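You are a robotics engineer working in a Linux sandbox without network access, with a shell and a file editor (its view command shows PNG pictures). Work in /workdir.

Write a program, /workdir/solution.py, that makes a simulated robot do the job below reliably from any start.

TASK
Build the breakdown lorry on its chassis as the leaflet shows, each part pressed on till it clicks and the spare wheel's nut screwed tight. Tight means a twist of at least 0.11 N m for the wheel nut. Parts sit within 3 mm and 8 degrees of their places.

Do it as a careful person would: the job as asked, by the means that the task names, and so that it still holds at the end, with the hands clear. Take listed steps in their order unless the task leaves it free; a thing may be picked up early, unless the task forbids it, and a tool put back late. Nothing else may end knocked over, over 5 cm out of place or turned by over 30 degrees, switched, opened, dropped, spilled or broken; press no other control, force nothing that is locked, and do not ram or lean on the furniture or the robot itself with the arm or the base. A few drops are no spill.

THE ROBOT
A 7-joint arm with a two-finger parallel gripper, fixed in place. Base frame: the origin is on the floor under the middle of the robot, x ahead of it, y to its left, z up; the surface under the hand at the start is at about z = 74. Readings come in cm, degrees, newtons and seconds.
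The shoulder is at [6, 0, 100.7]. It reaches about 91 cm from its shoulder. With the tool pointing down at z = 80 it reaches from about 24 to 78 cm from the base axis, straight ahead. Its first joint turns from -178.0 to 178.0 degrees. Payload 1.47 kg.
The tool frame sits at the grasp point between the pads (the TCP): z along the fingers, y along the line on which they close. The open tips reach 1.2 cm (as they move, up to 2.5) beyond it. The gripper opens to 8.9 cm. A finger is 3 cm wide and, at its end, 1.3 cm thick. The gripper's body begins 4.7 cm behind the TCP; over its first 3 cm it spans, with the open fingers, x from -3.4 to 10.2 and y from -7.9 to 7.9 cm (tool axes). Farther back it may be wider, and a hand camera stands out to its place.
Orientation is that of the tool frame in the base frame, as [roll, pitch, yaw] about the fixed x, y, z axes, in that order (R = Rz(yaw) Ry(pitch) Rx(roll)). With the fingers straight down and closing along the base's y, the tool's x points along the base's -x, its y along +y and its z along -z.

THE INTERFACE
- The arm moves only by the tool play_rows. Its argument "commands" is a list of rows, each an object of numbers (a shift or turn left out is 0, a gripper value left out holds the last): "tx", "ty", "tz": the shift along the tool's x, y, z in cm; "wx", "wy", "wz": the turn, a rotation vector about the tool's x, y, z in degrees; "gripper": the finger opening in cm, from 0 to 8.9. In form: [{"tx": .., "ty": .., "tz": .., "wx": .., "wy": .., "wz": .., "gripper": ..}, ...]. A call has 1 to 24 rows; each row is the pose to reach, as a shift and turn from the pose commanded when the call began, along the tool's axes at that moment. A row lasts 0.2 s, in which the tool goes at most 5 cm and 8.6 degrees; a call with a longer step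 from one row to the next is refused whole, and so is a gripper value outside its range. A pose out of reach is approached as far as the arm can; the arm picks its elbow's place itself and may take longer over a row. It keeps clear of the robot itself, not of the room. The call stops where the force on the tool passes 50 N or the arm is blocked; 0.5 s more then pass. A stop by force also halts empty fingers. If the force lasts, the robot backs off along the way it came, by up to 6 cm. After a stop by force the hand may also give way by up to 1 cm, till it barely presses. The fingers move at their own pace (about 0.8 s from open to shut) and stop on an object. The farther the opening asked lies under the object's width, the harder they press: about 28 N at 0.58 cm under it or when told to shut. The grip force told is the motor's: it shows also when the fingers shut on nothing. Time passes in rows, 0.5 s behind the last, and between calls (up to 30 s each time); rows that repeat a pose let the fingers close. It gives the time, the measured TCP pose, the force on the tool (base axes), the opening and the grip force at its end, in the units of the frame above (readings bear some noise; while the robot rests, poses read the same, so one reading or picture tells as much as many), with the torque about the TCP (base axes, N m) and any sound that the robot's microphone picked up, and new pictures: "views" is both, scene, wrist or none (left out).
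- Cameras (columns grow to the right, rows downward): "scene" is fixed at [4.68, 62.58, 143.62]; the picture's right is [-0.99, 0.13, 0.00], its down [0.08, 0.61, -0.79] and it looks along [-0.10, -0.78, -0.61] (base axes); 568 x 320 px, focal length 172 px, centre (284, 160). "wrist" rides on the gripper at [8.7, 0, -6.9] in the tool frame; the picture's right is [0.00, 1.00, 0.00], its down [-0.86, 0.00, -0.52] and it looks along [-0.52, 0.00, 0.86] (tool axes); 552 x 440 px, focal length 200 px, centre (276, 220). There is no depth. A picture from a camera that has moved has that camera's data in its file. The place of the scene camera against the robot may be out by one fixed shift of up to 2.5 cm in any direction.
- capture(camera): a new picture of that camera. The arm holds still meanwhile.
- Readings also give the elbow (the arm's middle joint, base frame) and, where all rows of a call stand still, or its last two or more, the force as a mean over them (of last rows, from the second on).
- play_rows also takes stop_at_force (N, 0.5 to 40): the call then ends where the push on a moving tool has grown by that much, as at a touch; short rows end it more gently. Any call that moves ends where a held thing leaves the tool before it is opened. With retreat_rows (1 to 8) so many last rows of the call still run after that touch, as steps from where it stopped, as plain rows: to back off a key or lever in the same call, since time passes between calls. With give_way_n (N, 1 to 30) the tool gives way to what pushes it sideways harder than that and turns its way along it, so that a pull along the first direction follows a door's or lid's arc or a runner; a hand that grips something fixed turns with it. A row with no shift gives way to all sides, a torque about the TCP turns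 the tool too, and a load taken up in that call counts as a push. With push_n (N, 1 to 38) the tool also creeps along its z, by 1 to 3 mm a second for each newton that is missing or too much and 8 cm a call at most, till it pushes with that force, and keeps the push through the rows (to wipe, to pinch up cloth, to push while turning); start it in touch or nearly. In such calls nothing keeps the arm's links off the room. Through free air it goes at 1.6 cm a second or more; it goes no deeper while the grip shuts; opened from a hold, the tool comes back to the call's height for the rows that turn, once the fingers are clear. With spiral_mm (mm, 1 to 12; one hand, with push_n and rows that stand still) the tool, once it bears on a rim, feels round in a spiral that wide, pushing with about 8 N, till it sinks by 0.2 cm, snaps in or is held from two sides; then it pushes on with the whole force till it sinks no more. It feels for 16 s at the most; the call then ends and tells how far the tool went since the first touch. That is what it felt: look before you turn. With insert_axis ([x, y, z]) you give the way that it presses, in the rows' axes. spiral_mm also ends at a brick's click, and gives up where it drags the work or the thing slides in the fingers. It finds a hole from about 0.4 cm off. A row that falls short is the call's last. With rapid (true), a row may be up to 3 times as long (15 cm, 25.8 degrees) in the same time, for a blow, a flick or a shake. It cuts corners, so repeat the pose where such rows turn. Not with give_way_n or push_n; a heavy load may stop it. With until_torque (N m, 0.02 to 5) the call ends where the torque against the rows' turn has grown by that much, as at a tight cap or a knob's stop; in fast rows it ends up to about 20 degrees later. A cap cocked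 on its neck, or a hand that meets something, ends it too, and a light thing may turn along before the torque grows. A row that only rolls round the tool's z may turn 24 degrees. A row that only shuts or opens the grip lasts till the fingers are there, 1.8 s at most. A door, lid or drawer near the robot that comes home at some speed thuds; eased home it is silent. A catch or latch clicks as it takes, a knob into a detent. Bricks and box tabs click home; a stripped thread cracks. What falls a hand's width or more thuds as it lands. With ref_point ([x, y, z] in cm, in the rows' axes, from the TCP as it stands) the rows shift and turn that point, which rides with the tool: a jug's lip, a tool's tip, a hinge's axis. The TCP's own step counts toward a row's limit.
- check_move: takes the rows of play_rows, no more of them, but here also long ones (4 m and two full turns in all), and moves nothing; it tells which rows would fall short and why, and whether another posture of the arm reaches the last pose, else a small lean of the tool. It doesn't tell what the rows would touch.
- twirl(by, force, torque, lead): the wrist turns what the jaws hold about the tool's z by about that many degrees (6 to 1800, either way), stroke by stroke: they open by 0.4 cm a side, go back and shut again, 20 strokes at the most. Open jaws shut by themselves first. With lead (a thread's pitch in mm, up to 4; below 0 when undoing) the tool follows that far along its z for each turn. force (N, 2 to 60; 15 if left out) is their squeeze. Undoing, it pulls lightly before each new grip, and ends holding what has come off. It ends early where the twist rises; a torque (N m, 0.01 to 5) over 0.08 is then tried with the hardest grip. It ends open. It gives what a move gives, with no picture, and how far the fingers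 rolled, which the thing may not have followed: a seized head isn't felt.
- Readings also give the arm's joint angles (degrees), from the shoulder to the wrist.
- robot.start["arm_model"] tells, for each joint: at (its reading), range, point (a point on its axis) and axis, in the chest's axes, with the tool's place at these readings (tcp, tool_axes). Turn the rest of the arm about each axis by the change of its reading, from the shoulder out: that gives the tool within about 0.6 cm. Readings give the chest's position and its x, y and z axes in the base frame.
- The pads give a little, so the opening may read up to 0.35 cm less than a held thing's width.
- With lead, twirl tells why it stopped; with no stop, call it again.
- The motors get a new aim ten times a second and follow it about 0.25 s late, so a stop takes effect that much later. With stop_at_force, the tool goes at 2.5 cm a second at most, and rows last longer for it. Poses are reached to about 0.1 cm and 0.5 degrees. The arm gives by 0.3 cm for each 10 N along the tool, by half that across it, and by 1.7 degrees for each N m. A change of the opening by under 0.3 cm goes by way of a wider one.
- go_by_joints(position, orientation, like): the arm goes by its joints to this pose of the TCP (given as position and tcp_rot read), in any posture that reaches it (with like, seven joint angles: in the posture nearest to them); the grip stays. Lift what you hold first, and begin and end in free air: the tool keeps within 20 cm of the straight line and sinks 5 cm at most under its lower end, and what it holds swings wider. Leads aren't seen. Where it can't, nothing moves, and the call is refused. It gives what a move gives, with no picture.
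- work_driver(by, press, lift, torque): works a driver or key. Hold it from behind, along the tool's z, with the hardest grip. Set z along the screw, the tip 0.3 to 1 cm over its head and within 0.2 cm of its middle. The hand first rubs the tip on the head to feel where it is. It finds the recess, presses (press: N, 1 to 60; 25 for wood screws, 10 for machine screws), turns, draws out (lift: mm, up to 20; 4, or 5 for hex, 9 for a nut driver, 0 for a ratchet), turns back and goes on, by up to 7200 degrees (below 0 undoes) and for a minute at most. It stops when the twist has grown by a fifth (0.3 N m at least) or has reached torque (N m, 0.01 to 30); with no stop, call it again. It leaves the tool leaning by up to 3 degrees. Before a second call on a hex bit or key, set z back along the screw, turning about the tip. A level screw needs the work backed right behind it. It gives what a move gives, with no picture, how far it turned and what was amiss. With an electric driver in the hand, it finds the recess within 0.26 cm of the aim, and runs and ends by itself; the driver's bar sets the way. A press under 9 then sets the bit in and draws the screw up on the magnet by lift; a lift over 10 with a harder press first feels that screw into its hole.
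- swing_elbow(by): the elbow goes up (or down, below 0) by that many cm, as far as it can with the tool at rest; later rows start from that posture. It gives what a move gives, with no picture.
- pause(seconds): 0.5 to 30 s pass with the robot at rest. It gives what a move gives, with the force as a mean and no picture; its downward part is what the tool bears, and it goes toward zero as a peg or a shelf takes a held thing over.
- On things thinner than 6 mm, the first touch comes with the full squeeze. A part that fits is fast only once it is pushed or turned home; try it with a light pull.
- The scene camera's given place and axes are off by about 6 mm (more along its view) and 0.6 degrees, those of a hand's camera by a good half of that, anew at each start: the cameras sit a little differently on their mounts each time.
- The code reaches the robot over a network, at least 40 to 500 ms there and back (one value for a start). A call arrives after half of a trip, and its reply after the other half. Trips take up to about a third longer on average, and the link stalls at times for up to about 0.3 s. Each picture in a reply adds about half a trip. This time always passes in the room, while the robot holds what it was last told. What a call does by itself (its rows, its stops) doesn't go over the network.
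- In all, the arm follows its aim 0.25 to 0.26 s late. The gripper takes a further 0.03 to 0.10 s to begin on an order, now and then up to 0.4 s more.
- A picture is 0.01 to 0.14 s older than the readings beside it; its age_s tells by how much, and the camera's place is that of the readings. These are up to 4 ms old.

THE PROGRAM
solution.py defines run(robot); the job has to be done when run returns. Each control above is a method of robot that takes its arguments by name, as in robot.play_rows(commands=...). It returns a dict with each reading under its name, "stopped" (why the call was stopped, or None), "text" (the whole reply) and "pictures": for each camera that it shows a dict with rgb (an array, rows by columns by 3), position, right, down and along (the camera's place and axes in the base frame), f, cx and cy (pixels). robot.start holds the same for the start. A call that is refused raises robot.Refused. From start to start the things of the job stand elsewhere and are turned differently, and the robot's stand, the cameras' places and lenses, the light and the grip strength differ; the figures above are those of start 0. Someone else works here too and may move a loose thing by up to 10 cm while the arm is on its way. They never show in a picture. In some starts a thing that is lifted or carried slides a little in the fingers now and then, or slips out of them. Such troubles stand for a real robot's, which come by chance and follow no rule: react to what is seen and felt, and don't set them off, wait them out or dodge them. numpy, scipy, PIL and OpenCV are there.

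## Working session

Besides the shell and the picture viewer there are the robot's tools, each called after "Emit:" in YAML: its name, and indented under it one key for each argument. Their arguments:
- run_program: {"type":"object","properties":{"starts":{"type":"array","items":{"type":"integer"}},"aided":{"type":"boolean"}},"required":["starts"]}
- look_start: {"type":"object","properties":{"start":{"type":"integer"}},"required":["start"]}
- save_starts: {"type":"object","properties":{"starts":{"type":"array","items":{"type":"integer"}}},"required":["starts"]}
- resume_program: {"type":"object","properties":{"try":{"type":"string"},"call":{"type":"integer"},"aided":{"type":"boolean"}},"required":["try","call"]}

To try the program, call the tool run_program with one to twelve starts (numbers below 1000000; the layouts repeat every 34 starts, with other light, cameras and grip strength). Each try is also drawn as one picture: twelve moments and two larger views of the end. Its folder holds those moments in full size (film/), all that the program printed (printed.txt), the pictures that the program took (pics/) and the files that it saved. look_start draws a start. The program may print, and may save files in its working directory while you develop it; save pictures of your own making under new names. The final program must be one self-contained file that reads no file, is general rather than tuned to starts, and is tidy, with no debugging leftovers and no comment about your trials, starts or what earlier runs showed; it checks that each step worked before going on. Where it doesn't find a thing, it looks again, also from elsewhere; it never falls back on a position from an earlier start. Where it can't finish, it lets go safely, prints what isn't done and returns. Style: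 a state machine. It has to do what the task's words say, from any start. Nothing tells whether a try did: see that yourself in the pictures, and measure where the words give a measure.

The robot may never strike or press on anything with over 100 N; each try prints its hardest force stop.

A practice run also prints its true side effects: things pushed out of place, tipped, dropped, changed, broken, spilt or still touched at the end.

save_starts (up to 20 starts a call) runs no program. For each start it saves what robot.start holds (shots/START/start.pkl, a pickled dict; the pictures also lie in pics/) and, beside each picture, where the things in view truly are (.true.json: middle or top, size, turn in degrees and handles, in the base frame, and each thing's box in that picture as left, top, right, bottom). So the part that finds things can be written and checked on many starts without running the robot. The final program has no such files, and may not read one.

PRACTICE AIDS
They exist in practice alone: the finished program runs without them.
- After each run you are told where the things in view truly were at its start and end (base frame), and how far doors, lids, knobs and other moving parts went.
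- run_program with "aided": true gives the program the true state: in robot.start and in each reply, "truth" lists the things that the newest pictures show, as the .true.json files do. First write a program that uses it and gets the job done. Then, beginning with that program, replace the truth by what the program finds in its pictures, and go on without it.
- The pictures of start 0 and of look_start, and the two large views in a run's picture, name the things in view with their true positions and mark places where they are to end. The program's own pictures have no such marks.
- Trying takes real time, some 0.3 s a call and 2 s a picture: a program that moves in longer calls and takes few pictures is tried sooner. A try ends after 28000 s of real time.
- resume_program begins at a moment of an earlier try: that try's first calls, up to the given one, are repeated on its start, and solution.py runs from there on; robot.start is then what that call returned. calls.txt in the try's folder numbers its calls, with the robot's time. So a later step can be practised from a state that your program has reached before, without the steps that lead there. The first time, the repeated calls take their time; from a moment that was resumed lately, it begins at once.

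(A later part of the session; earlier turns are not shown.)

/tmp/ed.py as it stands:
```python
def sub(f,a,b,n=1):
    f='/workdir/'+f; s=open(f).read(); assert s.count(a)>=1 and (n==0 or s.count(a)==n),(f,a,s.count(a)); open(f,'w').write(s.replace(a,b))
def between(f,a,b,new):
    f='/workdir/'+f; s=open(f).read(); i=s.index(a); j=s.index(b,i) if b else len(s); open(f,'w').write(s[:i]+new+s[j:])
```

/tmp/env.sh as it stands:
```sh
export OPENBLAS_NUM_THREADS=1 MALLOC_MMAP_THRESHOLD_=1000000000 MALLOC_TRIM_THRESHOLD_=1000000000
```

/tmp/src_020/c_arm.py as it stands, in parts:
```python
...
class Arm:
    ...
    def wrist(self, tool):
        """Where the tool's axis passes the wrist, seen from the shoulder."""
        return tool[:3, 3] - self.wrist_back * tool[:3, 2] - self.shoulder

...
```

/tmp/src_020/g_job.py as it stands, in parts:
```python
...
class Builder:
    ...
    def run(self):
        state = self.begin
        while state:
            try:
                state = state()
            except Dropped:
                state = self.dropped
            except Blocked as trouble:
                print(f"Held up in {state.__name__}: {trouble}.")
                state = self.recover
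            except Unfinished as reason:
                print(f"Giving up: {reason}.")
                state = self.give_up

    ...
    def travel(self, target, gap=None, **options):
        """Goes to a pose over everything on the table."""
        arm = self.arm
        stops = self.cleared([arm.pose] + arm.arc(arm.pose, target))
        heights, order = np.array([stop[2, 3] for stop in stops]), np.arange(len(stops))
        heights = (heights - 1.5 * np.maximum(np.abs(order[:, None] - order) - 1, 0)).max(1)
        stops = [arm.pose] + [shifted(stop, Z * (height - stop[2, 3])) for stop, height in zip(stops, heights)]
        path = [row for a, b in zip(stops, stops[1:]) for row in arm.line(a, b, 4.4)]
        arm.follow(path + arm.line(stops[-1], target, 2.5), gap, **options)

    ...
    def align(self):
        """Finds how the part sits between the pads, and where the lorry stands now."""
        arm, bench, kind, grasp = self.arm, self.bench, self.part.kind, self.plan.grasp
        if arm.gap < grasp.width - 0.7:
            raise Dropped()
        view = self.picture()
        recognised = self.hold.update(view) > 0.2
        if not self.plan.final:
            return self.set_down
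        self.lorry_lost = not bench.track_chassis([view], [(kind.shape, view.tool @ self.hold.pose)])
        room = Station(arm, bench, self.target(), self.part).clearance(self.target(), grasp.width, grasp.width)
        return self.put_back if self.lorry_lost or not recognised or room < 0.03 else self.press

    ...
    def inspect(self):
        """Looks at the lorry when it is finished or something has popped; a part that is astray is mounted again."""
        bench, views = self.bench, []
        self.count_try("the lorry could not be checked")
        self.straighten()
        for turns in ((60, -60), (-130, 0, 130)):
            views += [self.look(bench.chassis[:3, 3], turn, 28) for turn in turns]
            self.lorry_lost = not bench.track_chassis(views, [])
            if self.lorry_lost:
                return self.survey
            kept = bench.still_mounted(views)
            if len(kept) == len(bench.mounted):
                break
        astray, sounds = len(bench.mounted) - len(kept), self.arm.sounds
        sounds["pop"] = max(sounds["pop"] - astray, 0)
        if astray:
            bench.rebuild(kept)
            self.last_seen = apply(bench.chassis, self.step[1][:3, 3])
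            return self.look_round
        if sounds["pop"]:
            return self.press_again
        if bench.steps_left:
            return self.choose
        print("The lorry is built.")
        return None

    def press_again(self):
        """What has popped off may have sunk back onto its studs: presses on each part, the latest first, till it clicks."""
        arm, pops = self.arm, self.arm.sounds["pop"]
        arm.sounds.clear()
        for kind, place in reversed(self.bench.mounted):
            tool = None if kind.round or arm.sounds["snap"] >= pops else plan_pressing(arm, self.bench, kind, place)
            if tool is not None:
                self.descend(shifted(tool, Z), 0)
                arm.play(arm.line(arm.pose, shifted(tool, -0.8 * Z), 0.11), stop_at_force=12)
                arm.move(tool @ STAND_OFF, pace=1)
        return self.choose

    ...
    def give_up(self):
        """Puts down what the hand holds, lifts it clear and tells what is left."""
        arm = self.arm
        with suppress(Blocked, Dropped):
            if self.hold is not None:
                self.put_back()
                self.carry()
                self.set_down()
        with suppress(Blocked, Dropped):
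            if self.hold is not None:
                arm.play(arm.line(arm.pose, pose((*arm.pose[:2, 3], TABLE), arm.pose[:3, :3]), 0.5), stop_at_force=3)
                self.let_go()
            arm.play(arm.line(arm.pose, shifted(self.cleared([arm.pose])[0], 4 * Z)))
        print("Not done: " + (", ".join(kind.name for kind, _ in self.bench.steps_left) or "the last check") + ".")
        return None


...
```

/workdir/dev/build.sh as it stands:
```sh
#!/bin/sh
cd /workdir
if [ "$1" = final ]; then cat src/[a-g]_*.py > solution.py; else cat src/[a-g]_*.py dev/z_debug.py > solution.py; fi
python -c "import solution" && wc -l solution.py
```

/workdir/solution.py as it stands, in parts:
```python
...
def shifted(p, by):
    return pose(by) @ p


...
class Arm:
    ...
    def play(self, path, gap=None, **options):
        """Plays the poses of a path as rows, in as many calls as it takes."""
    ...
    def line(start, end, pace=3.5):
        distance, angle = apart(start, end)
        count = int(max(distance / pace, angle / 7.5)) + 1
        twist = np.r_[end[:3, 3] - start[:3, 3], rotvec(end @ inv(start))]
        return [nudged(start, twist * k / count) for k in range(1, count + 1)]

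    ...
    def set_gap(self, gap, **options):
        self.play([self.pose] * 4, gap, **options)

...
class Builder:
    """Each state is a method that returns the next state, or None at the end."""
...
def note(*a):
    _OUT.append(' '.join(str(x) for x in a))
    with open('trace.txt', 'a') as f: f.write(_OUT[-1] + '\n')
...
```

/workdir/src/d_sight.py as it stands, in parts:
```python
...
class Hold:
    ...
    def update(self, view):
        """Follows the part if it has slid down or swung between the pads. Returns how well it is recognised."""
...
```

```bash
cd /workdir; cat src/c_arm.py
```

```text
# ------------------------------------------------------------------- the arm

OPEN = 8.9
STAND_OFF = pose(-5.5 * Z)
FOREARM_GIRTH = 10.8
CAMERA_MOUNT = pose((8.66, 0, -6.95), rot((-24.42, -24.42, 87.62)))


def tip_reach(gap):
    """How far the fingertips stand out beyond the tool point; the fingers swing on 5.5 cm links."""
    return np.sqrt(5.5 ** 2 - (gap / 2 - 0.9) ** 2) - 3.0


def finger_solids(gap):
    tip, solids = tip_reach(gap), []
    for s in SIDES:
        outline = [(0.6, 1.0), (1.25, 1.4), (1.6, 3.9), (3.4, 5.6), (3.4, 9), (0.3, 9), (0.3, 3.9)]
        solids.append(("black", box(3.0, (s * gap / 2, s * (gap / 2 + 0.62)), (tip - 3.9, tip))))
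        solids.append(("black", np.array([(a * (0.6 if back < 3 else 1.5), s * (gap / 2 + out), tip - back)
                                          for a in SIDES for out, back in outline])))
    return solids


def body_clearance(points):
    """The least distance of points (tool frame) from the gripper's body, the camera and the box opposite it."""
    x, y, z = points[:, 0], np.abs(points[:, 1]), points[:, 2]
    body = np.maximum.reduce([-3.5 - x, x - 10.4, y - 7.9, z + 4.7])
    return np.minimum(body, np.maximum.reduce([-6.2 - x, x, y - 3, z + 7.5])).min()


def hand_clearance(points, shut, opened):
    """The least distance of points (tool frame) from the hand, its fingers anywhere between two gaps."""
    if not len(points):
        return np.inf
    x, y, z = points[:, 0], np.abs(points[:, 1]), points[:, 2]
    back = tip_reach(shut) - z
    wedge = (y - opened / 2 - np.minimum(0.65 + 0.5 * np.maximum(back, 0), 3.5)) * 0.9
    finger = np.maximum.reduce([np.abs(x) - 1.5, shut / 2 - y, wedge, -back])
    return min(finger.min(), body_clearance(points) - 0.3)


def hand_corners(shut, opened):
    return np.vstack([box(3.0, opened + 1.3, (0, tip_reach(shut))), box((-3.5, 10.4), 15.8, (-12, -4.7)), (-6.2, 0, -7.5)])


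def hand_outline(gap):
    """Points a few cm apart that bound the fingertips, the gripper's body and the wrist."""
    grids = [((-1.5, 1.5), (-5, -1.7, 1.7, 5), [tip_reach(gap)]), ((-3.5, 1, 5.7, 10.4), (-7.9, -4, 0, 4, 7.9), (-4.7, -12)),
             ((-5, 0, 5), (-5, 0, 5), (-18, -25)), ([-6.2], [0], (-7.5, -13))]
    return np.array([point for grid in grids for point in itertools.product(*grid)])


class Blocked(Exception):
    """A move did not get where it should."""


class Dropped(Exception):
    """The held part has left the fingers."""


class Arm:
    """Kinematics and moves. Every move is reckoned from the measured pose."""

    def __init__(self, robot):
        self.robot = robot
        model, chest = robot.start["arm_model"], np.array(robot.start["chest position"])
        self.rest, self.limits = np.array(model["at"]), np.array(model["range"]) + (5, -5)
        self.pivots, self.axes = model["point"] + chest, unit(np.array(model["axis"]))
        tool_axes = Rotation.from_matrix(np.array(model["tool_axes"]).T).as_matrix()
        self.rest_pose = pose(model["tcp"] + chest, tool_axes)
        self.shoulder, elbow, wrist = self.pivots[[1, 3, 5]]
        self.full_stretch = np.linalg.norm(elbow - self.shoulder) + np.linalg.norm(wrist - elbow)
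        local = apply(inv(self.rest_pose), wrist)
        self.wrist_back, self.wrist_aside = -local[2], np.hypot(*local[:2])
        self.sounds = Counter()
        self._read(robot.start)

    def _read(self, reply):
        self.reply = reply
        self.pose = pose(reply["position"], Rotation.from_euler("xyz", reply["tcp_rot"], degrees=True).as_matrix())
        self.gap, self.joints = reply["finger_gap"], np.array(reply["joint angles"])
        self.force = np.array(reply.get("mean force", reply["ft_force"]))
        self.sounds.update({sound: str(reply.get("heard")).count(sound) for sound in ("snap", "pop")})
        return reply

    def call(self, control, **arguments):
        try:
            reply = self._read(getattr(self.robot, control)(**arguments))
        except self.robot.Refused as refusal:
            raise Blocked(f"{control} was refused: {refusal}") from None
        if "left the tool" in reply["text"]:
            raise Dropped()
        return reply

    def forward(self, joints):
        """The tool's pose, and a point on each joint's axis and its direction."""
        chain, pivots, axes = np.eye(4), [], []
        for pivot, axis, angle in zip(self.pivots, self.axes, joints - self.rest):
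            pivots.append(apply(chain, pivot))
            axes.append(chain[:3, :3] @ axis)
            turn = rot(axis * angle)
            chain = chain @ pose(pivot - turn @ pivot, turn)
        return chain @ self.rest_pose, np.array(pivots), np.array(axes)

    def wrist(self, tool):
        """Where the tool's axis passes the wrist, seen from the shoulder."""
        return tool[:3, 3] - self.wrist_back * tool[:3, 2] - self.shoulder

    def wrist_joint(self, tool):
        """The wrist joint, which lies beside the tool's axis, seen from the shoulder."""
        wrist, axis = self.wrist(tool), tool[:3, 2]
        return wrist - self.wrist_aside * unit(wrist - axis * (wrist @ axis))

    def spare_reach(self, tool):
        return self.full_stretch - np.linalg.norm(self.wrist_joint(tool))

    def forearm(self, tool):
        """The centres of two balls that hold the wrist and the bulge of the forearm."""
        return self.shoulder + np.outer((1, 0.85), self.wrist_joint(tool)) + np.outer((0, 2), Z)

    def solve(self, target, at_ease=True):
        """Joint angles for a pose with the elbow up, or None where the arm cannot come there, or not at ease."""
        wrist = self.wrist(target)
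        if self.spare_reach(target) < 0.35 or np.hypot(*wrist[:2]) < 19:
            return None
        bearing = heading(wrist)
        level = aligning(target[:3, 2], -Z) @ target[:3, 0]
        joints = np.array([bearing, 10, 0, 100, 0, 70, np.clip(wrap(bearing - heading(level)), -170, 170)])
        ease = np.array([1, 1, 0.2, 1, 1, 1, 1])
        for _ in range(40):
            now, pivots, axes = self.forward(joints)
            error = np.r_[target[:3, 3] - now[:3, 3], 30 * np.radians(rotvec(target @ inv(now)))]
            if np.linalg.norm(error) < 0.03:
                return joints if not at_ease or joints[3] > 27 and joints[5] > 8 and abs(joints[2]) < 15 else None
            jacobian = np.c_[np.cross(axes, now[:3, 3] - pivots), 30 * axes].T * ease
            step = np.degrees(jacobian.T @ np.linalg.solve(jacobian @ jacobian.T + 4 * np.eye(6), error)) * ease
            joints = np.clip(joints + step / max(1, np.abs(step).max() / 25), *self.limits.T)
        return None

    def within_reach(self, target):
        """The pose, drawn in towards the robot or pushed out as far as it takes to reach it."""
        outward = unit((target[:3, 3] - self.shoulder) * (1, 1, 0))
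        way = -outward if np.hypot(*(target[:3, 3] - self.shoulder)[:2]) > 45 else outward
        for distance in np.arange(0, 24, 1.5):
            if self.solve(shifted(target, way * distance)) is not None:
                return shifted(target, way * distance)
        raise Blocked("out of reach")

    def play(self, path, gap=None, **options):
        """Plays the poses of a path as rows, in as many calls as it takes."""
        views = options.pop("views", "none")
        for first in range(0, len(path), 20):
            rows = []
            for target in path[first:first + 20]:
                local = inv(self.pose) @ target
                row = dict(zip(("tx", "ty", "tz", "wx", "wy", "wz"), np.r_[local[:3, 3], rotvec(local)].tolist()))
                rows.append(row if gap is None else {**row, "gripper": float(np.clip(gap, 0, OPEN))})
            last = first + 20 >= len(path)
            self.call("play_rows", commands=rows, views=views if last else "none", **options)
            if self.reply["stopped"] or not last and apart(self.pose, path[first + 19])[0] > 1:
                break
        return self.reply

    @staticmethod
    def line(start, end, pace=3.5):
        distance, angle = apart(start, end)
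        count = int(max(distance / pace, angle / 7.5)) + 1
        twist = np.r_[end[:3, 3] - start[:3, 3], rotvec(end @ inv(start))]
        return [nudged(start, twist * k / count) for k in range(1, count + 1)]

    def arc(self, start, end):
        """A path round the robot's base; the wrist turns the way that its joints allow."""
        joints, goal = self.joints, self.solve(end, at_ease=False)
        if goal is None:
            raise Blocked("out of reach")
        a, b = start[:3, 3] - self.shoulder, end[:3, 3] - self.shoulder
        off_start = rotvec(start @ inv(self.forward(joints)[0]))
        dense = []
        for t in np.linspace(0, 1, 121)[1:]:
            radius = np.hypot(*a[:2]) * (1 - t) + np.hypot(*b[:2]) * t
            at = rot(Z * (heading(a) + t * wrap(heading(b) - heading(a)))) @ (radius, 0, a[2] * (1 - t) + b[2] * t)
            turn = rot(off_start * (1 - t)) @ self.forward(joints + t * (goal - joints))[0][:3, :3]
            dense.append(pose(self.shoulder + at, turn))
        path = [start]
        for here, ahead in zip(dense, dense[1:]):
            distance, angle = apart(path[-1], ahead)
            if distance > 3.6 or angle > 7:
                path.append(here)
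        return path[1:] + [end]

    def follow(self, path, gap=None, **options):
        """Plays a path to its end, or raises Blocked."""
        self.play(path + path[-1:], gap, **options)
        distance, angle = apart(self.pose, path[-1])
        if self.reply["stopped"] or distance > 0.8 or angle > 3:
            raise Blocked(self.reply["stopped"] or "the arm fell short")

    def move(self, target, gap=None, pace=3.5, **options):
        self.follow(self.line(self.pose, target, pace), gap, **options)

    def settle(self, target, tolerance=0.05):
        """Takes up the small error that is left after a move."""
        for _ in range(3):
            distance, angle = apart(self.pose, target)
            if distance < tolerance and angle < 0.35:
                break
            self.move(target, pace=1)

    def set_gap(self, gap, **options):
        self.play([self.pose] * 4, gap, **options)

    def unfold(self, target):
        """Goes by the joints into the plain elbow-up posture."""
        target = self.within_reach(target)
        angles = Rotation.from_matrix(target[:3, :3]).as_euler("xyz", degrees=True)
        self.call("go_by_joints", position=target[:3, 3].tolist(), orientation=angles.tolist(),
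                  like=self.solve(target).tolist())
```

```bash
cd /workdir; cat src/f_plan.py; sed -n 1,40p src/a_geom.py
```

```text
# ------------------------------------------------------------ choosing grasps

SKEWS = sorted(itertools.product(range(-30, 31, 10), (0, -15, 15, -28, 28, -38, 38)), key=np.linalg.norm)[1:]


class Grasp:
    """A way to hold a part: the tool's pose in the part's frame and the width between the pads.

    The hand may come in askew, in another pose and round a wider span; the part then swivels as the fingers shut.
    """

    def __init__(self, tool, width, quality=0, entry=None, span=None):
        self.tool, self.width, self.quality = tool, width, quality
        self.entry, self.span = (tool, width) if entry is None else (entry, span)


def grasps_about(kind, axis, corners, angle):
    """Grasps that close along one axis of a part, the fingers turned by an angle about it."""
    y = np.eye(3)[axis]
    z = rot(y * angle) @ (-Z if axis < 2 else X)
    x = np.cross(y, z)
    low, high = corners.min(0), corners.max(0)
    width, centre = high[axis] - low[axis], (low + high) / 2
    face = np.array(list(itertools.product(*[[centre[k]] if k == axis else np.arange(low[k] + 0.05, high[k], 0.1)
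                                             for k in range(3)]))) - centre
    across, down = face @ x, face @ z
    own = (kind.shape.cloud - centre) @ np.c_[x, y, z]
    wide = np.vstack([own[np.abs(own[:, 1]) > width / 2 + 0.1] + s * 0.4 * X for s in SIDES])
    weight = (kind.shape.skin.mean(0) - centre) @ x
    sides = [0] if kind.round and angle == 0 and axis < 2 else np.arange(-2, 2.1, 0.4)
    for depth, side in itertools.product((0.7, 0.9, 1.1, 1.3, 1.6, 1.9, 2.3, 2.8), sides):
        tip = down.min() + depth
        touched = (np.abs(across - side) < 1.5) & (down < tip)
        if touched.sum() < 55 or tip > down.max() + 0.2:
            continue
        offset = np.array([side, 0, tip - tip_reach(width)])
        lever = abs(across[touched].mean() - weight)
        quality = min(touched.sum() / 100, 4) ** 0.5 - 0.3 * lever - 0.1 * abs(side) - 0.5 * (width > 7.5)
        for sign in SIDES:
            flip = np.array([sign, sign, 1])
            if body_clearance((own - offset) * flip) > 0.3 and hand_clearance((wide - offset) * flip, width, width + 1) > 0.2:
                yield Grasp(pose(centre + np.c_[x, y, z] @ offset, np.c_[x, y, z] * flip), width, quality)


@cache
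def grasps_of(kind, steepest=180):
    """All grasps of a part whose fingers lean no more than so much from its downward axis, the best first."""
    grasps = [grasp for axis, corners in kind.grips for angle in range(-170, 181, 10)
              if (abs(angle) if axis < 2 else 90) <= steepest for grasp in grasps_about(kind, axis, corners, angle)]
    return sorted(grasps, key=lambda grasp: -grasp.quality)


def lean(tool):
    return np.degrees(np.arccos(np.clip(-tool[2, 2], -1, 1)))


class Station:
    """A part in one pose among its surroundings; tells how well the hand fits there with a grasp."""

    def __init__(self, arm, bench, at, but=None, least=0.6):
        self.arm, self.bench, self.at, self.least = arm, bench, at, least
        points = bench.points_near(at[:3, 3], 55, but)
        self.points = points[np.hypot(*(points - at[:3, 3])[:, :2].T) < np.where(points[:, 2] > TABLE + 4, 27, 20)]
        self.tall = points[points[:, 2] > TABLE + 4][::3]
        self.postures = {}

    def clearance(self, tool, width, opened):
        corners = apply(tool, hand_corners(width, opened))
        if self.bench.by_leaflet(corners).any():
            return -1
        heights = corners[:, 2] - np.maximum(self.bench.floor(corners), self.bench.floor(tool[:3, 3]))
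        return min(heights.min(), hand_clearance(apply(inv(tool), self.points), width, opened))

    def forearm_room(self, tool):
        balls = np.vstack([self.arm.forearm(p) for p in (tool, tool @ STAND_OFF)])
        return np.linalg.norm(self.tall[:, None] - balls, axis=2).min(initial=99) - FOREARM_GIRTH

    def strain(self, tool):
        """How awkward the arm's posture is, from about 0 to 1; None where it cannot come there or has no room."""
        key = (*tool[:3, :2].round(1).ravel(), *(tool[:3, 3] // 1.5))
        if key not in self.postures:
            room = self.forearm_room(tool)
            joints = [self.arm.solve(p) for p in (tool, tool @ STAND_OFF, shifted(tool, 7 * Z))] if room > 0 else [None]
            self.postures[key] = None if any(j is None for j in joints) else (
                (joints[0][6] / 170) ** 4 + max(1 - joints[2][5] / 30, 0) + max(1 - room / 2, 0))
        return self.postures[key]

    def merit(self, tool, width, span=None):
        """At most zero; None where the grasp cannot be used, or has been tried twice."""
        if span is None and abs(tool[2, 1]) > 0.35 or lean(tool) > 62 or self.arm.spare_reach(tool) < 0:
            return None
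        tried = sum(np.linalg.norm((tool - old)[:3, 3]) < 3 and (tool * old)[:3, 2].sum() > 0.96
                    and abs((tool * old)[:3, 1].sum()) > 0.96 for old in self.bench.tried)
        room = self.clearance(tool, width, (span or width) + self.least) if tried < 2 else 0
        strain = self.strain(tool) if room > 0.14 else None
        return None if strain is None else -2 * max(0.45 - room, 0) - 0.2 * max(1 - room, 0) - 0.6 * strain - 0.4 * tried

    def square(self, kind, tool, width):
        """The merit of coming in squarely, and that grasp; or None."""
        merit = self.merit(self.at @ tool, width)
        return None if merit is None else (merit, Grasp(tool, width))

    def askew(self, kind, tool, width):
        """The merit of the least skew with which the hand fits, and that grasp; or None."""
        square, tip = self.at @ tool, tip_reach(width)
        pinch, level = apply(square, Z * (tip - 0.5)), unit(np.cross(square[:3, 1], Z))
        for roll, yaw in SKEWS:
            entry = pose(pinch, rot(Z * yaw) @ rot(level * roll)) @ pose(-pinch) @ square
            if self.arm.spare_reach(entry) < 0.4:
                continue
            own = apply(inv(entry) @ self.at, kind.shape.cloud)
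            beside = own[np.abs(own[:, 0]) < 1.7]
            sides = beside[beside[:, 2] < tip - 0.45, 1]
            if len(sides) and min(sides.max(), -sides.min()) > 0.3 * width and body_clearance(own) > 0.3:
                span = max(2 * np.abs(beside[beside[:, 2] < tip + 0.2, 1]).max(), width)
                merit = self.merit(entry, width, span) if span < OPEN - 0.6 else None
                if merit is not None:
                    return merit - 0.03 * np.hypot(roll, yaw), Grasp(tool, width, 0, inv(self.at) @ entry, span)
        return None

    def opening(self, tool, width, most):
        """The widest gap, up to so much more than the width, that leaves the fingers some room."""
        room = min(self.clearance(tool, width, width + self.least), 0.4) - 0.02
        roomy = [e for e in (0.6, 0.8, 1.0, 1.4, 1.8) if e <= most and self.clearance(tool, width, width + e) > room]
        return min(width + max(roomy + [0.5]), OPEN)


class Plan:
    """Take a part with a grasp to a goal: its place in the chassis' frame, or a pose from which it settles into a rest."""

    def __init__(self, grasp, goal, rest=None):
        self.grasp, self.goal, self.rest, self.final = grasp, goal, rest, rest is None


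def plan_mounting(arm, bench, part, place, but):
    """The best grasp that serves both where the part lies and at its place on the lorry, or None."""
    pick, goal = Station(arm, bench, part.at, but), Station(arm, bench, bench.chassis @ place, but, least=0)
    best, top = None, -np.inf
    steepest = 0 if part.kind.round else 20
    least_turn = min(apart(part.at, goal.at @ twin)[1] for twin in part.kind.twins)
    for grasp in sorted(grasps_of(part.kind, steepest), key=lambda grasp: 0.04 * lean(grasp.tool) - grasp.quality):
        promise = grasp.quality - 0.04 * lean(grasp.tool)
        if promise < top + 0.02:
            break
        picks = [(pick.merit(part.at @ twin @ grasp.tool, grasp.width), k) for k, twin in enumerate(part.kind.twins)]
        picks = [pair for pair in picks if pair[0] is not None]
        if not picks or promise + max(picks)[0] < top:
            continue
        for twin in part.kind.twins:
            at_goal = goal.merit(goal.at @ twin @ grasp.tool, grasp.width)
            for at_pick, k in picks if at_goal is not None else ():
                first = part.kind.twins[k]
                merit = promise + at_pick + at_goal - 0.002 * (apart(part.at @ first, goal.at @ twin)[1] - least_turn)
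                if merit > top:
                    top, best = merit, Plan(Grasp(first @ grasp.tool, grasp.width, merit), place @ twin @ inv(first))
    return best


def plan_pressing(arm, bench, kind, place):
    """The tool pose in which the tips of the shut fingers bear on a mounted part and on nothing else; or None."""
    at, own, tip = bench.chassis @ place, kind.shape.cloud, tip_reach(0)
    station, tools = Station(arm, bench, at), []
    for spot, yaw in itertools.product(((0, 0), (-1, 0), (0, 1.2)), range(0, 360, 90)):
        under = own[(np.abs((own[:, :2] - spot) @ rot(Z * yaw)[:2, :2]) < (1.5, 0.65)).all(1)]
        tool = at @ pose((*spot, under[:, 2].max(initial=0) + tip), facing_down(yaw))
        if len(under) and station.merit(shifted(tool, 0.4 * Z), 0) is not None:
            tools.append((tool[2, 3] + 0.3 * np.hypot(*spot), tool))
    return min(tools, key=lambda pair: pair[0])[1] if tools else None


class Stance:
    """An attitude in which a part can be let go so that it settles into a rest, and the grasps that allow it."""

    def __init__(self, kind, rest, settled, axis, tilt):
        self.rest, self.settled, self.tilt = rest, settled, tilt
        self.at = self.tipped(kind, axis, tilt)
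        self.usable = bare_table_grasps(kind, self.at) & (np.abs(grasp_table(kind)[0][:, axis, 1]) > 0.9)
        heights = [apply(self.tipped(kind, axis, tilt * more), kind.shape.skin.mean(0))[2] for more in (1.4, 1.5)]
        self.usable &= heights[1] >= heights[0]

    def tipped(self, kind, axis, tilt):
        at = spin(self.settled[:3, axis], tilt) @ self.settled
        return shifted(at, -Z * apply(at, kind.shape.vertices)[:, 2].min())


@cache
def grasp_table(kind):
    """Of all a part's grasps: the tool's axes, the hand's corners and the quality."""
    grasps = grasps_of(kind)
    corners = [apply(grasp.tool, hand_corners(grasp.width, grasp.width + 0.6)) for grasp in grasps]
    return np.array([g.tool[:3, :3] for g in grasps]), np.array(corners), np.array([g.quality for g in grasps])


def bare_table_grasps(kind, at):
    axes, corners, _ = grasp_table(kind)
    up = at[2, :3]
    room = (corners @ up).min(1) - (kind.shape.vertices @ up).min()
    return (room > 0.22) & (axes[:, :, 2] @ up < -np.cos(np.radians(62))) & (np.abs(axes[:, :, 1] @ up) < 0.35)


@cache
def stances_of(kind):
    """All stances of a part, and for each rest the number of moves that it takes to stand the part upright."""
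    stances = [Stance(kind, index, rest @ twin, axis, tilt)
               for index, rest in enumerate(kind.rests) for twin in kind.twins[:None if index else 1]
               for axis in range(3) if abs((rest @ twin)[2, axis]) < 0.2 for tilt in (0, -10, 10, -20, 20)]
    stances = [stance for stance in stances if stance.usable.any()]
    moves = [0] + [9] * (len(kind.rests) - 1)
    for _ in range(3):
        for start, end in itertools.product(stances, stances):
            if not start.tilt and moves[end.rest] + 1 < moves[start.rest] and (start.usable & end.usable).any():
                moves[start.rest] = moves[end.rest] + 1
    return stances, moves


def set_down_choices(kind, at):
    """(twin, grasp, stance, moves left): those that leave the fewest moves, and of them the safest, come first."""
    stances, moves = stances_of(kind)
    axes, _, quality = grasp_table(kind)
    choices = []
    for twin, stance in itertools.product(kind.twins, stances):
        index = np.flatnonzero(bare_table_grasps(kind, at @ twin) & stance.usable)
        upright = -axes[index, :, 2] @ ((at @ twin)[2, :3] + stance.at[2, :3])
        merit = quality[index] + 0.8 * upright - 0.015 * abs(stance.tilt) - 10 * moves[stance.rest]
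        choices += [(m, twin, grasps_of(kind)[i], stance, moves[stance.rest]) for m, i in zip(merit, index)]
    return sorted(choices, key=lambda choice: -choice[0])


def plan_set_down(arm, bench, part, place, askew=False):
    """A move to a free spot, from where the part is nearer to being mounted at its place; or None."""
    kind, pick = part.kind, Station(arm, bench, part.at, part)
    choices, tried = [], Counter()
    for merit, twin, grasp, stance, left in set_down_choices(kind, part.at):
        if len(choices) > 80 or choices and merit < max(choice[0] for choice in choices):
            break
        attitude = tuple((twin @ grasp.tool)[:3, :3].round(2).ravel())
        tried[attitude] += not stance.tilt
        if not askew or not stance.tilt and tried[attitude] < 5:
            way = (pick.askew if askew else pick.square)(kind, twin @ grasp.tool, grasp.width)
            choices += [(merit + way[0], twin, way[1], stance, left)] if way else []
    for _, twin, grasp, stance, left in sorted(choices, key=lambda choice: -choice[0])[:3]:
        landings = []
        for spot, yaw in itertools.product(bench.free_spots(part), range(0, 360, 30)):
            frame = pose(spot, rot(Z * yaw)) @ pose(apply(stance.settled, kind.shape.middle) * (-1, -1, 0))
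            goal = frame @ stance.at @ inv(twin)
            merit = Station(arm, bench, goal, part).merit(goal @ grasp.tool, grasp.width)
            if merit is not None:
                landings.append((merit - 0.002 * np.linalg.norm(spot - part.middle), goal, frame @ stance.settled @ inv(twin)))
        for _, goal, rest in sorted(landings, key=lambda landing: -landing[0])[:12]:
            if place is None or can_go_on(arm, bench, Part(kind, rest), part, place, left):
                return Plan(grasp, goal, rest)
    return None


def can_go_on(arm, bench, moved, part, place, left):
    if not left:
        return plan_mounting(arm, bench, moved, place, part) is not None
    pick = Station(arm, bench, moved.at, part)
    return any(pick.merit(moved.at @ twin @ grasp.tool, grasp.width) is not None
               for _, twin, grasp, _, after in set_down_choices(moved.kind, moved.at)[:200] if after < left)
import itertools
from collections import Counter
from contextlib import suppress
from functools import cache, cached_property

import cv2
import numpy as np
from scipy.spatial import ConvexHull, KDTree
from scipy.spatial.transform import Rotation

# ------------------------------------------------------------------ geometry
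# Lengths are in cm and angles in degrees; a pose is a 4 x 4 matrix.

X, Y, Z = np.eye(3)


def rot(vector):
    return cv2.Rodrigues(np.radians(np.asarray(vector, float)))[0]


def rotvec(matrix):
    return Rotation.from_matrix(matrix[:3, :3]).as_rotvec(degrees=True)


def pose(at=(0, 0, 0), turn=None):
    out = np.eye(4)
    out[:3, 3] = at
    if turn is not None:
        out[:3, :3] = turn
    return out


def spin(axis, angle):
    return pose(turn=rot(axis * angle))


def inv(p):
    return pose(-p[:3, :3].T @ p[:3, 3], p[:3, :3].T)
```

```bash
cd /workdir; . /tmp/env.sh; ls runs/019_start24/pics/*.png; python - <<'E'
import cv2,numpy as np,glob
f=sorted(glob.glob('/workdir/runs/019_start24/pics/*wrist.png'))
ims=[cv2.rotate(cv2.imread(x),cv2.ROTATE_180) for x in f if x.split('/')[-1][:3] in('007','009')]
print(len(ims))
cv2.imwrite('/tmp/a.png',np.hstack([cv2.resize(i,None,fx=1.7,fy=1.7,interpolation=cv2.INTER_CUBIC) for i in ims]))
E
```

```text
runs/019_start24/pics/000_scene.png
runs/019_start24/pics/000_wrist.png
runs/019_start24/pics/002_scene.png
runs/019_start24/pics/002_wrist.png
runs/019_start24/pics/003_wrist.png
runs/019_start24/pics/005_wrist.png
runs/019_start24/pics/006_wrist.png
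runs/019_start24/pics/007_wrist.png
runs/019_start24/pics/009_wrist.png
2
```

View /tmp/a.png

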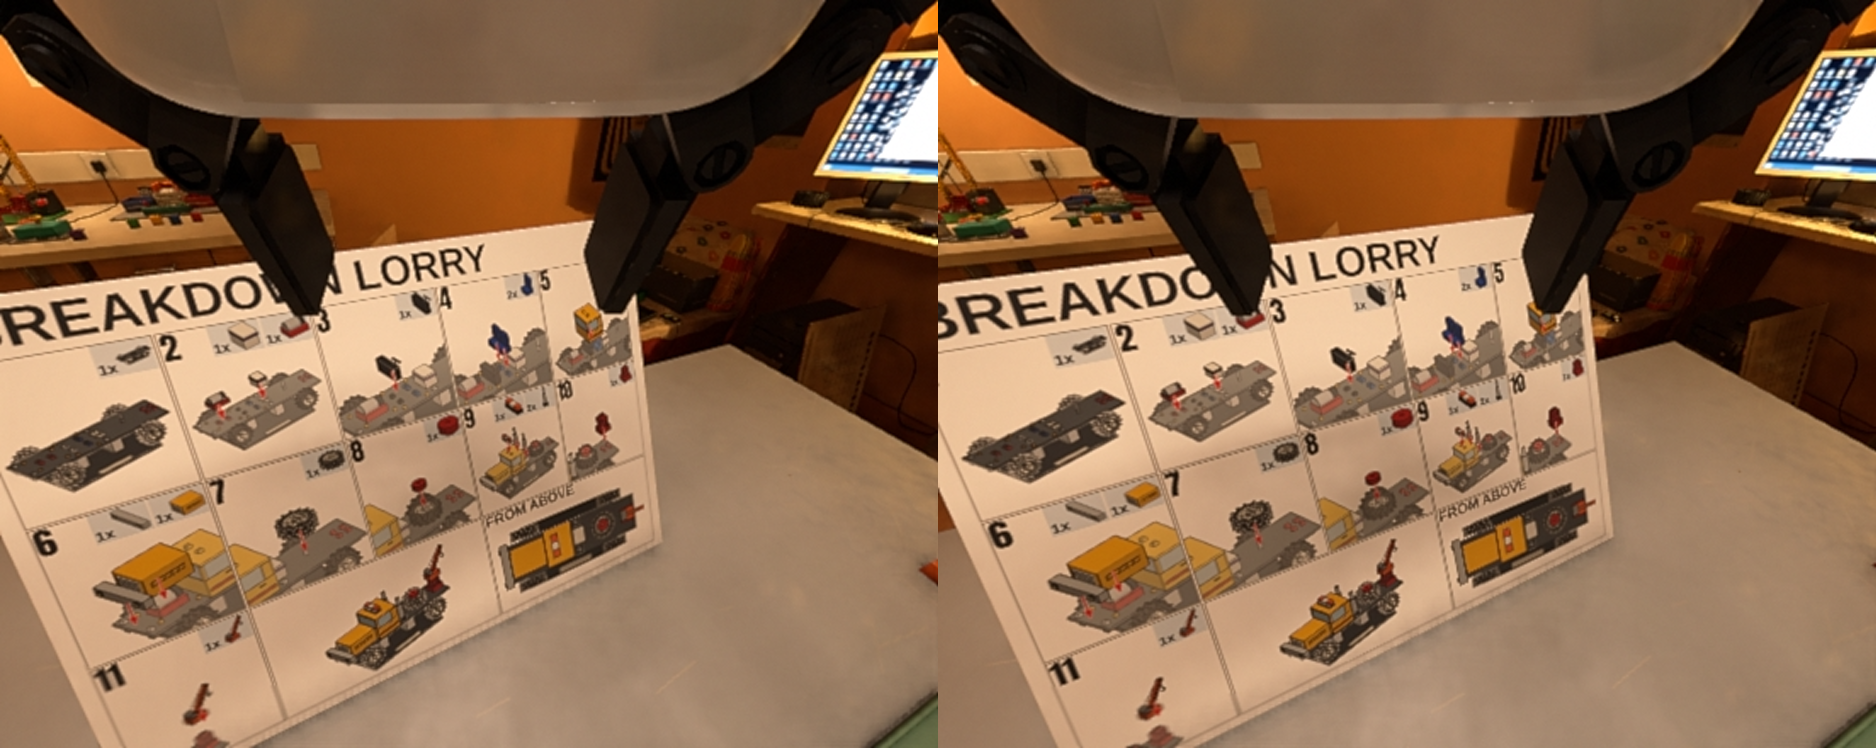

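```bash
cd /workdir; . /tmp/env.sh; cat > /tmp/e.py <<'E'
import sys; sys.path.insert(0,'/tmp')
from ed import *
f='src/g_job.py'
sub(f,'except Blocked as trouble:','except (Blocked, ValueError) as trouble:',1)
sub(f,'with suppress(Blocked, Dropped):','with suppress(Blocked, Dropped, ValueError):',2)
sub(f,'''        arm = self.arm
        self.hold, self.last_seen = None, np.r_''','''        print(f"The {self.part.kind.name} has left the fingers.")
        arm = self.arm
        self.hold, self.last_seen = None, np.r_''',1)
sub(f,'''        arm, pops = self.arm, self.arm.sounds["pop"]
''','''        print("A part has popped off its studs.")
        arm, pops = self.arm, self.arm.sounds["pop"]
''',1)
sub(f,'''        if astray:
''','''        if astray:
            print("A part is no longer in its place.")
''',1)
sub(f,'''        recognised = self.hold.update(view) > 0.2
''','''        before, recognised = self.hold.pose, self.hold.update(view) > 0.2
        if self.hold.pose is not before:
            print(f"The {kind.name} has slid between the pads.")
''',1)
E
python /tmp/e.py; cat dev/resume.py; grep -n -B3 -A6 "pop" runs/017_start26/trace.txt | cut -c1-200; grep -n -A3 "pop" runs/017_start29/trace.txt | cut -c1-200
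```

```text
# resume.py run call [state]: appends the builder's state at that call to solution.py
import sys,pickle,base64
S,model=pickle.load(open(f'/workdir/runs/{sys.argv[1]}/snaps.pkl','rb'))
c=[d for d in S if d['call']==int(sys.argv[2]) and (len(sys.argv)<4 or d['state']==sys.argv[3])]
d=dict(c[0],model=model); print(d['state'],d['call'],len(d['mounted']))
open('/workdir/solution.py','a').write(f'_RESUME = {base64.b64encode(pickle.dumps(d))!r}\n')
29-     ! 80 release stopped in row 5: the force on the tool changed  None [0.5, 0.0, 0.5] [57.99, -6.85, 85.48] 
30-[80 238s] release>choose est-true [-0.07  0.   -0.04] -0.3 tilt 0 shown 0.59
31-[80 238s] choose>locate ==== seat try 1
32:     ! 81 locate None pop [0.0, -0.6, 0.0] [36.8, 29.81, 85.98] 
33-[83 250s] locate>prepare  views 2 score 0.84 up 1.00 est-true [0.04 0.   0.  ] -1.2 tilt 0 lead 244
34-[83 250s] prepare>approach final True w 2.4 q 1.72 skew 0 lean 0 tip [-0.05  0.    1.15]
35-[91 269s] approach>grip  above 0.80
36-[93 273s] grip>carry gap 2.38 force 24.0
37-[95 279s] align>press chassis [ 0.05 -0.02  0.2 ] est-true [ 0.02 -0.07  0.05] 0.4 tilt 0 hand 0.98 n644 track 0.66
38-     ! 100 press None snap [-0.5, 0.0, 2.9] [55.48, -10.11, 84.28] 
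31:     ! 80 locate None pop [-0.3, 0.3, -0.2] [57.15, 13.95, 86.27] 
32-[82 247s] locate>prepare  views 2 score 0.81 up 1.00 est-true [0.01 0.01 0.  ] -1.2 tilt 0 lead 225
33-[82 247s] prepare>approach final True w 2.4 q 1.50 skew 0 lean 0 tip [-0.05  0.    1.15]
34-[86 260s] approach>grip  above 0.82
```

```bash
cd /workdir; . /tmp/env.sh; sh dev/build.sh; python dev/resume.py 017_start26 80 choose; sed -n 76,84p runs/017_start26/calls.txt | cut -c1-160
```

```text
2244 solution.py
choose 80 3
76 230.2 s play_rows
77 231.2 s play_rows
78 234.4 s play_rows
79 236.4 s play_rows
80 238.0 s play_rows
81 242.7 s play_rows
82 247.7 s play_rows
83 249.5 s play_rows
84 258.2 s play_rows
```

Emit:
resume_program:
  try: "017_start26"
  call: 80
  aided: true

```text
start 26: the program ran to its end; ended at 1128 s after 271 calls; force stops 0; side effects: none; picture: runs/021_start26/film.png
truly, at the start (base frame, cm): spare wheel middle [51.8, -37.0, 75.4], turned -87.0 degrees; drive motor middle [55.0, 26.8, 75.8], turned -87.0 degrees; lorry bonnet middle [61.3, 25.5, 76.3], turned -90.0 degrees; front bumper middle [35.2, 15.2, 74.8], turned -10.0 degrees; dashboard middle [46.7, 24.7, 76.3], turned 25.0 degrees; lorry seat middle [34.5, 27.3, 76.0], turned -116.0 degrees; lorry seat middle [46.7, 1.3, 76.0], turned -119.0 degrees; lorry cab middle [58.6, 12.8, 78.1], turned -88.0 degrees; battery pack middle [42.7, -4.6, 75.3], turned 131.0 degrees; exhaust stack middle [43.0, -34.5, 78.3], turned -89.0 degrees; exhaust stack middle [43.0, -40.5, 78.3], turned -90.0 degrees; crane post middle [45.1, -22.9, 76.3], turned -55.0 degrees; crane jib middle [34.5, -44.8, 77.9], turned -136.0 degrees; light bar middle [54.9, -51.2, 75.3], turned 99.0 degrees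; wheel nut middle [35.6, -33.2, 74.7], turned -5.0 degrees; lorry chassis middle [57.0, -12.0, 78.9], turned -90.0 degrees
truly, at the end (base frame, cm): spare wheel middle [57.0, -19.2, 81.6], turned -83.0 degrees; lorry bonnet middle [57.0, -2.0, 82.5], turned -90.0 degrees; front bumper middle [57.0, 2.7, 81.4], turned -90.0 degrees; lorry cab middle [57.0, -8.7, 84.3], turned -90.0 degrees; battery pack middle [57.0, -13.3, 81.9], turned 90.0 degrees; exhaust stack middle [54.0, -13.0, 84.5], turned -88.0 degrees; exhaust stack middle [60.0, -13.0, 84.5], turned -89.0 degrees; crane post middle [57.0, -25.3, 82.9], turned -91.0 degrees; crane jib middle [57.0, -26.7, 88.5], turned -90.0 degrees; light bar middle [57.0, -7.9, 88.4], turned 90.0 degrees; wheel nut middle [57.0, -19.1, 83.4], turned 48.0 degrees; lorry chassis middle [57.0, -12.0, 78.9], turned -90.0 degrees; lorry leaflet middle [89.0, -12.2, 87.3], turned -88.0 degrees; crane parts tray middle [52.0, -43.0, 74.6], turned -90.0 degrees; cab parts tray middle [52.0, 19.0, 74.6], turned -90.0 degrees
The lorry is built.
mounted 15 pics 90 real 740s waiting 569s
```

```bash
cd /workdir; head -14 runs/021_start26/trace.txt | cut -c1-200; grep -c snap runs/021_start26/trace.txt; grep pop runs/021_start26/trace.txt; sed -n 20,33p runs/017_start26/trace.txt | cut -c1-200
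```

```text
[80 237s] choose>locate ==== seat try 1
[83 250s] locate>prepare  views 2 score 0.84 up 1.00 est-true [0.06 0.   0.  ] -1.3 tilt 0 lead 242
[83 250s] prepare>approach final True w 2.4 q 1.72 skew 0 lean 0 tip [-0.05  0.    1.15]
[91 270s] approach>grip  above 0.78
[92 272s] grip>lift gap 2.42 force 23.3
[95 280s] align>press chassis [ 0.09 -0.04  0.02] est-true [ 0.05 -0.02  0.08] 0.4 tilt 1 hand 0.89 n746 track 0.66
     ! 100 press stopped in row 13: the force on the tool changed snap [0.5, 0.6, 0.3] [55.53, -10.12, 84.29] 
[100 289s] press>release off [-0.04 -0.    0.09] F [0.5 0.6 0.3]
[102 294s] release>choose est-true [ 0.07 -0.07 -0.04] -0.3 tilt 0 shown 0.70
[102 294s] choose>locate ==== seat try 1
[105 307s] locate>prepare  views 2 score 0.82 up 1.00 est-true [-0.04  0.02  0.  ] -0.1 tilt 0 lead 184
[105 307s] prepare>approach final True w 1.0 q 0.90 skew 0 lean 0 tip [0.6  0.4  3.05]
[112 325s] approach>grip  above 0.77
[113 327s] grip>lift gap 1.02 force 24.3
10
[58 188s] release>choose est-true [-0.05 -0.05 -0.04] 0.6 tilt 0 shown 0.64
[58 188s] choose>locate ==== dashboard try 1
[61 199s] locate>prepare  views 2 score 0.70 up 1.00 est-true [ 0.03  0.05 -0.  ] -0.3 tilt 0 lead 129
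[61 199s] prepare>approach final True w 1.4 q 1.51 skew 0 lean 0 tip [0.   1.1  1.25]
[68 215s] approach>grip  above 0.67
[70 218s] grip>carry gap 1.41 force 24.0
[73 226s] align>press chassis [0.02 0.02 0.1 ] est-true [-0.01 -0.   -0.07] 0.4 tilt 1 hand 0.87 n790 track 0.66
     ! 78 press None snap [2.9, -0.2, 3.4] [58.14, -6.93, 84.29] 
[78 234s] press>release off [ 0.11  0.01 -0.02] F [ 2.9 -0.2  3.4]
     ! 80 release stopped in row 5: the force on the tool changed  None [0.5, 0.0, 0.5] [57.99, -6.85, 85.48] 
[80 238s] release>choose est-true [-0.07  0.   -0.04] -0.3 tilt 0 shown 0.59
[80 238s] choose>locate ==== seat try 1
     ! 81 locate None pop [0.0, -0.6, 0.0] [36.8, 29.81, 85.98] 
[83 250s] locate>prepare  views 2 score 0.84 up 1.00 est-true [0.04 0.   0.  ] -1.2 tilt 0 lead 244
```

```bash
cd /workdir; . /tmp/env.sh; sh dev/build.sh; python dev/resume.py 017_start26 80 choose; echo 'Builder.locate = lambda b: None' >> solution.py
```

```text
2244 solution.py
choose 80 3
```

Emit:
resume_program:
  try: "017_start26"
  call: 81
  aided: true

```text
start 26: the program ran to its end; ended at 241 s after 0 calls; force stops 0; side effects: none; picture: runs/022_start26/film.png
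truly, at the start (base frame, cm): spare wheel middle [51.8, -37.0, 75.4], turned -87.0 degrees; drive motor middle [55.0, 26.8, 75.8], turned -87.0 degrees; lorry bonnet middle [61.3, 25.5, 76.3], turned -90.0 degrees; front bumper middle [35.2, 15.2, 74.8], turned -10.0 degrees; dashboard middle [46.7, 24.7, 76.3], turned 25.0 degrees; lorry seat middle [34.5, 27.3, 76.0], turned -116.0 degrees; lorry seat middle [46.7, 1.3, 76.0], turned -119.0 degrees; lorry cab middle [58.6, 12.8, 78.1], turned -88.0 degrees; battery pack middle [42.7, -4.6, 75.3], turned 131.0 degrees; exhaust stack middle [43.0, -34.5, 78.3], turned -89.0 degrees; exhaust stack middle [43.0, -40.5, 78.3], turned -90.0 degrees; crane post middle [45.1, -22.9, 76.3], turned -55.0 degrees; crane jib middle [34.5, -44.8, 77.9], turned -136.0 degrees; light bar middle [54.9, -51.2, 75.3], turned 99.0 degrees; wheel nut middle [35.6, -33.2, 74.7], turned -5.0 degrees; lorry chassis middle [57.0, -12.0, 78.9], turned -90.0 degrees
truly, at the end (base frame, cm): spare wheel middle [51.8, -37.0, 75.4], turned -87.0 degrees; drive motor middle [57.0, -2.0, 82.1], turned -91.0 degrees; lorry bonnet middle [61.3, 25.5, 76.3], turned -90.0 degrees; front bumper middle [35.2, 15.2, 74.8], turned -10.0 degrees; dashboard middle [57.0, -7.3, 82.5], turned -90.0 degrees; lorry seat middle [34.5, 27.3, 76.0], turned -116.0 degrees; lorry seat middle [46.7, 1.3, 76.0], turned -119.0 degrees; lorry cab middle [58.6, 12.8, 78.1], turned -88.0 degrees; battery pack middle [57.0, -13.3, 81.9], turned 90.0 degrees; exhaust stack middle [43.0, -34.5, 78.3], turned -89.0 degrees; exhaust stack middle [43.0, -40.5, 78.3], turned -90.0 degrees; crane post middle [45.1, -22.9, 76.3], turned -55.0 degrees; crane jib middle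 [34.5, -44.8, 77.9], turned -136.0 degrees; light bar middle [54.9, -51.2, 75.3], turned 99.0 degrees; wheel nut middle [35.6, -33.2, 74.7], turned -5.0 degrees; cab parts tray middle [52.0, 19.0, 74.6], turned -90.0 degrees
mounted 3 pics 0 real 1s waiting 0s
```

```bash
cd /workdir; cat runs/022_start26/trace.txt | cut -c1-200
```

```text
[80 241s] choose><lambda> ==== seat try 1
```

```bash
cd /workdir; cat >> solution.py <<'E'
_i2 = Builder.__init__
def _i3(self, robot):
    _i2(self, robot); note('start heard', robot.start.get('heard'), robot.start['text'][:300]); self.arm.sounds['pop'] = 1
Builder.__init__ = _i3
E
```

```text
(no output)
```

Emit:
resume_program:
  try: "017_start26"
  call: 81
  aided: true

```text
start 26: the program ran to its end; ended at 293 s after 18 calls; force stops 0; side effects: none; picture: runs/023_start26/film.png
truly, at the start (base frame, cm): spare wheel middle [51.8, -37.0, 75.4], turned -87.0 degrees; drive motor middle [55.0, 26.8, 75.8], turned -87.0 degrees; lorry bonnet middle [61.3, 25.5, 76.3], turned -90.0 degrees; front bumper middle [35.2, 15.2, 74.8], turned -10.0 degrees; dashboard middle [46.7, 24.7, 76.3], turned 25.0 degrees; lorry seat middle [34.5, 27.3, 76.0], turned -116.0 degrees; lorry seat middle [46.7, 1.3, 76.0], turned -119.0 degrees; lorry cab middle [58.6, 12.8, 78.1], turned -88.0 degrees; battery pack middle [42.7, -4.6, 75.3], turned 131.0 degrees; exhaust stack middle [43.0, -34.5, 78.3], turned -89.0 degrees; exhaust stack middle [43.0, -40.5, 78.3], turned -90.0 degrees; crane post middle [45.1, -22.9, 76.3], turned -55.0 degrees; crane jib middle [34.5, -44.8, 77.9], turned -136.0 degrees; light bar middle [54.9, -51.2, 75.3], turned 99.0 degrees; wheel nut middle [35.6, -33.2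, 74.7], turned -5.0 degrees; lorry chassis middle [57.0, -12.0, 78.9], turned -90.0 degrees
truly, at the end (base frame, cm): spare wheel middle [51.8, -37.0, 75.4], turned -87.0 degrees; drive motor middle [57.0, -2.0, 82.1], turned -91.0 degrees; lorry bonnet middle [61.3, 25.5, 76.3], turned -90.0 degrees; front bumper middle [35.2, 15.2, 74.8], turned -10.0 degrees; dashboard middle [57.0, -7.3, 82.5], turned -90.0 degrees; lorry seat middle [34.5, 27.3, 76.0], turned -116.0 degrees; lorry seat middle [46.7, 1.3, 76.0], turned -119.0 degrees; lorry cab middle [58.6, 12.8, 78.1], turned -88.0 degrees; battery pack middle [57.0, -13.3, 81.9], turned 90.0 degrees; exhaust stack middle [43.0, -34.5, 78.3], turned -89.0 degrees; exhaust stack middle [43.0, -40.5, 78.3], turned -90.0 degrees; crane post middle [45.1, -22.9, 76.3], turned -55.0 degrees; crane jib middle [34.5, -44.8, 77.9], turned -136.0 degrees; light bar middle [54.9, -51.2, 75.3], turned 99.0 degrees; wheel nut middle [35.6, -33.2, 74.7], turned -5.0 degrees; lorry chassis middle [57.0, -12.0, 78.9], turned -90.0 degrees
A part has popped off its studs.
mounted 3 pics 2 real 40s waiting 36s
```

```bash
cd /workdir; cat runs/023_start26/trace.txt | cut -c1-300
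```

```text
start heard None t: 241.4
position: [36.79, 29.74, 91.32]
tcp_rot: [-180.0, 12.1, 43.8]
ft_force: [-0.3, -0.8, 0.1]
mean force: [-0.06, 0.15, -0.29]
ft_torque: [-0.02, -0.01, -0.01]
finger_gap: 8.87
finger_force: 0.1
joint angles: [13.7, 5.6, 31.1, 118.6, -2.8, 68.7, 2.5]
elbow: [12.21, 4.36, 129.32]
joints allow a 
[80 241s] choose>inspect 
[85 256s] inspect>press_again  track 0.61 kept 3/3
     ! 88 press_again stopped in row 17: the force on the tool changed None [0.0, 0.1, 0.4] [58.2, -6.87, 85.64] 
     ! 92 press_again stopped in row 17: the force on the tool changed None [-0.9, -0.3, 2.2] [57.03, -2.08, 85.93] 
     ! 97 press_again stopped in row 17: the force on the tool changed None [0.1, -0.3, 0.1] [56.96, -13.23, 85.65] 
[98 293s] press_again>choose 
[98 293s] choose><lambda> ==== seat try 2
```

```bash
cd /workdir; . /tmp/env.sh; sh dev/build.sh; python dev/resume.py 017_start26 78 release; cat >> solution.py <<'E'
Builder.locate = lambda b: None
_rel = Builder.release
def _pull(b):
    arm = b.arm; p0 = arm.pose
    arm.set_gap(0)
    arm.play(arm.line(arm.pose, shifted(p0, 1.2 * Z), 0.1)); note('pulled', arm.reply.get('heard'), arm.force, arm.sounds)
    arm.play(arm.line(arm.pose, shifted(p0, 0.55 * Z), 0.1)); note('lowered', arm.reply.get('heard'), arm.force, arm.sounds)
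    return _rel(b)
Builder.release = _pull
E
```

```text
2244 solution.py
release 78 2
```

Emit:
resume_program:
  try: "017_start26"
  call: 78
  aided: true

```text
start 26: the program ran to its end; ended at 267 s after 12 calls; force stops 0; side effects: none; picture: runs/024_start26/film.png
truly, at the start (base frame, cm): spare wheel middle [51.8, -37.0, 75.4], turned -87.0 degrees; drive motor middle [55.0, 26.8, 75.8], turned -87.0 degrees; lorry bonnet middle [61.3, 25.5, 76.3], turned -90.0 degrees; front bumper middle [35.2, 15.2, 74.8], turned -10.0 degrees; dashboard middle [46.7, 24.7, 76.3], turned 25.0 degrees; lorry seat middle [34.5, 27.3, 76.0], turned -116.0 degrees; lorry seat middle [46.7, 1.3, 76.0], turned -119.0 degrees; lorry cab middle [58.6, 12.8, 78.1], turned -88.0 degrees; battery pack middle [42.7, -4.6, 75.3], turned 131.0 degrees; exhaust stack middle [43.0, -34.5, 78.3], turned -89.0 degrees; exhaust stack middle [43.0, -40.5, 78.3], turned -90.0 degrees; crane post middle [45.1, -22.9, 76.3], turned -55.0 degrees; crane jib middle [34.5, -44.8, 77.9], turned -136.0 degrees; light bar middle [54.9, -51.2, 75.3], turned 99.0 degrees; wheel nut middle [35.6, -33.2, 74.7], turned -5.0 degrees; lorry chassis middle [57.0, -12.0, 78.9], turned -90.0 degrees
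truly, at the end (base frame, cm): spare wheel middle [51.8, -37.0, 75.4], turned -87.0 degrees; drive motor middle [57.0, -2.0, 82.1], turned -91.0 degrees; lorry bonnet middle [61.3, 25.5, 76.3], turned -90.0 degrees; front bumper middle [35.2, 15.2, 74.8], turned -10.0 degrees; dashboard middle [57.0, -7.3, 82.5], turned -90.0 degrees; lorry seat middle [34.5, 27.3, 76.0], turned -116.0 degrees; lorry seat middle [46.7, 1.3, 76.0], turned -119.0 degrees; lorry cab middle [58.6, 12.8, 78.1], turned -88.0 degrees; battery pack middle [57.0, -13.3, 81.9], turned 90.0 degrees; exhaust stack middle [43.0, -34.5, 78.3], turned -89.0 degrees; exhaust stack middle [43.0, -40.5, 78.3], turned -90.0 degrees; crane post middle [45.1, -22.9, 76.3], turned -55.0 degrees; crane jib middle [34.5, -44.8, 77.9], turned -136.0 degrees; light bar middle [54.9, -51.2, 75.3], turned 99.0 degrees; lorry chassis middle [57.0, -12.0, 78.9], turned -90.0 degrees; lorry leaflet middle [89.0, -12.2, 87.3], turned -88.0 degrees
A part has popped off its studs.
mounted 3 pics 3 real 33s waiting 29s
```

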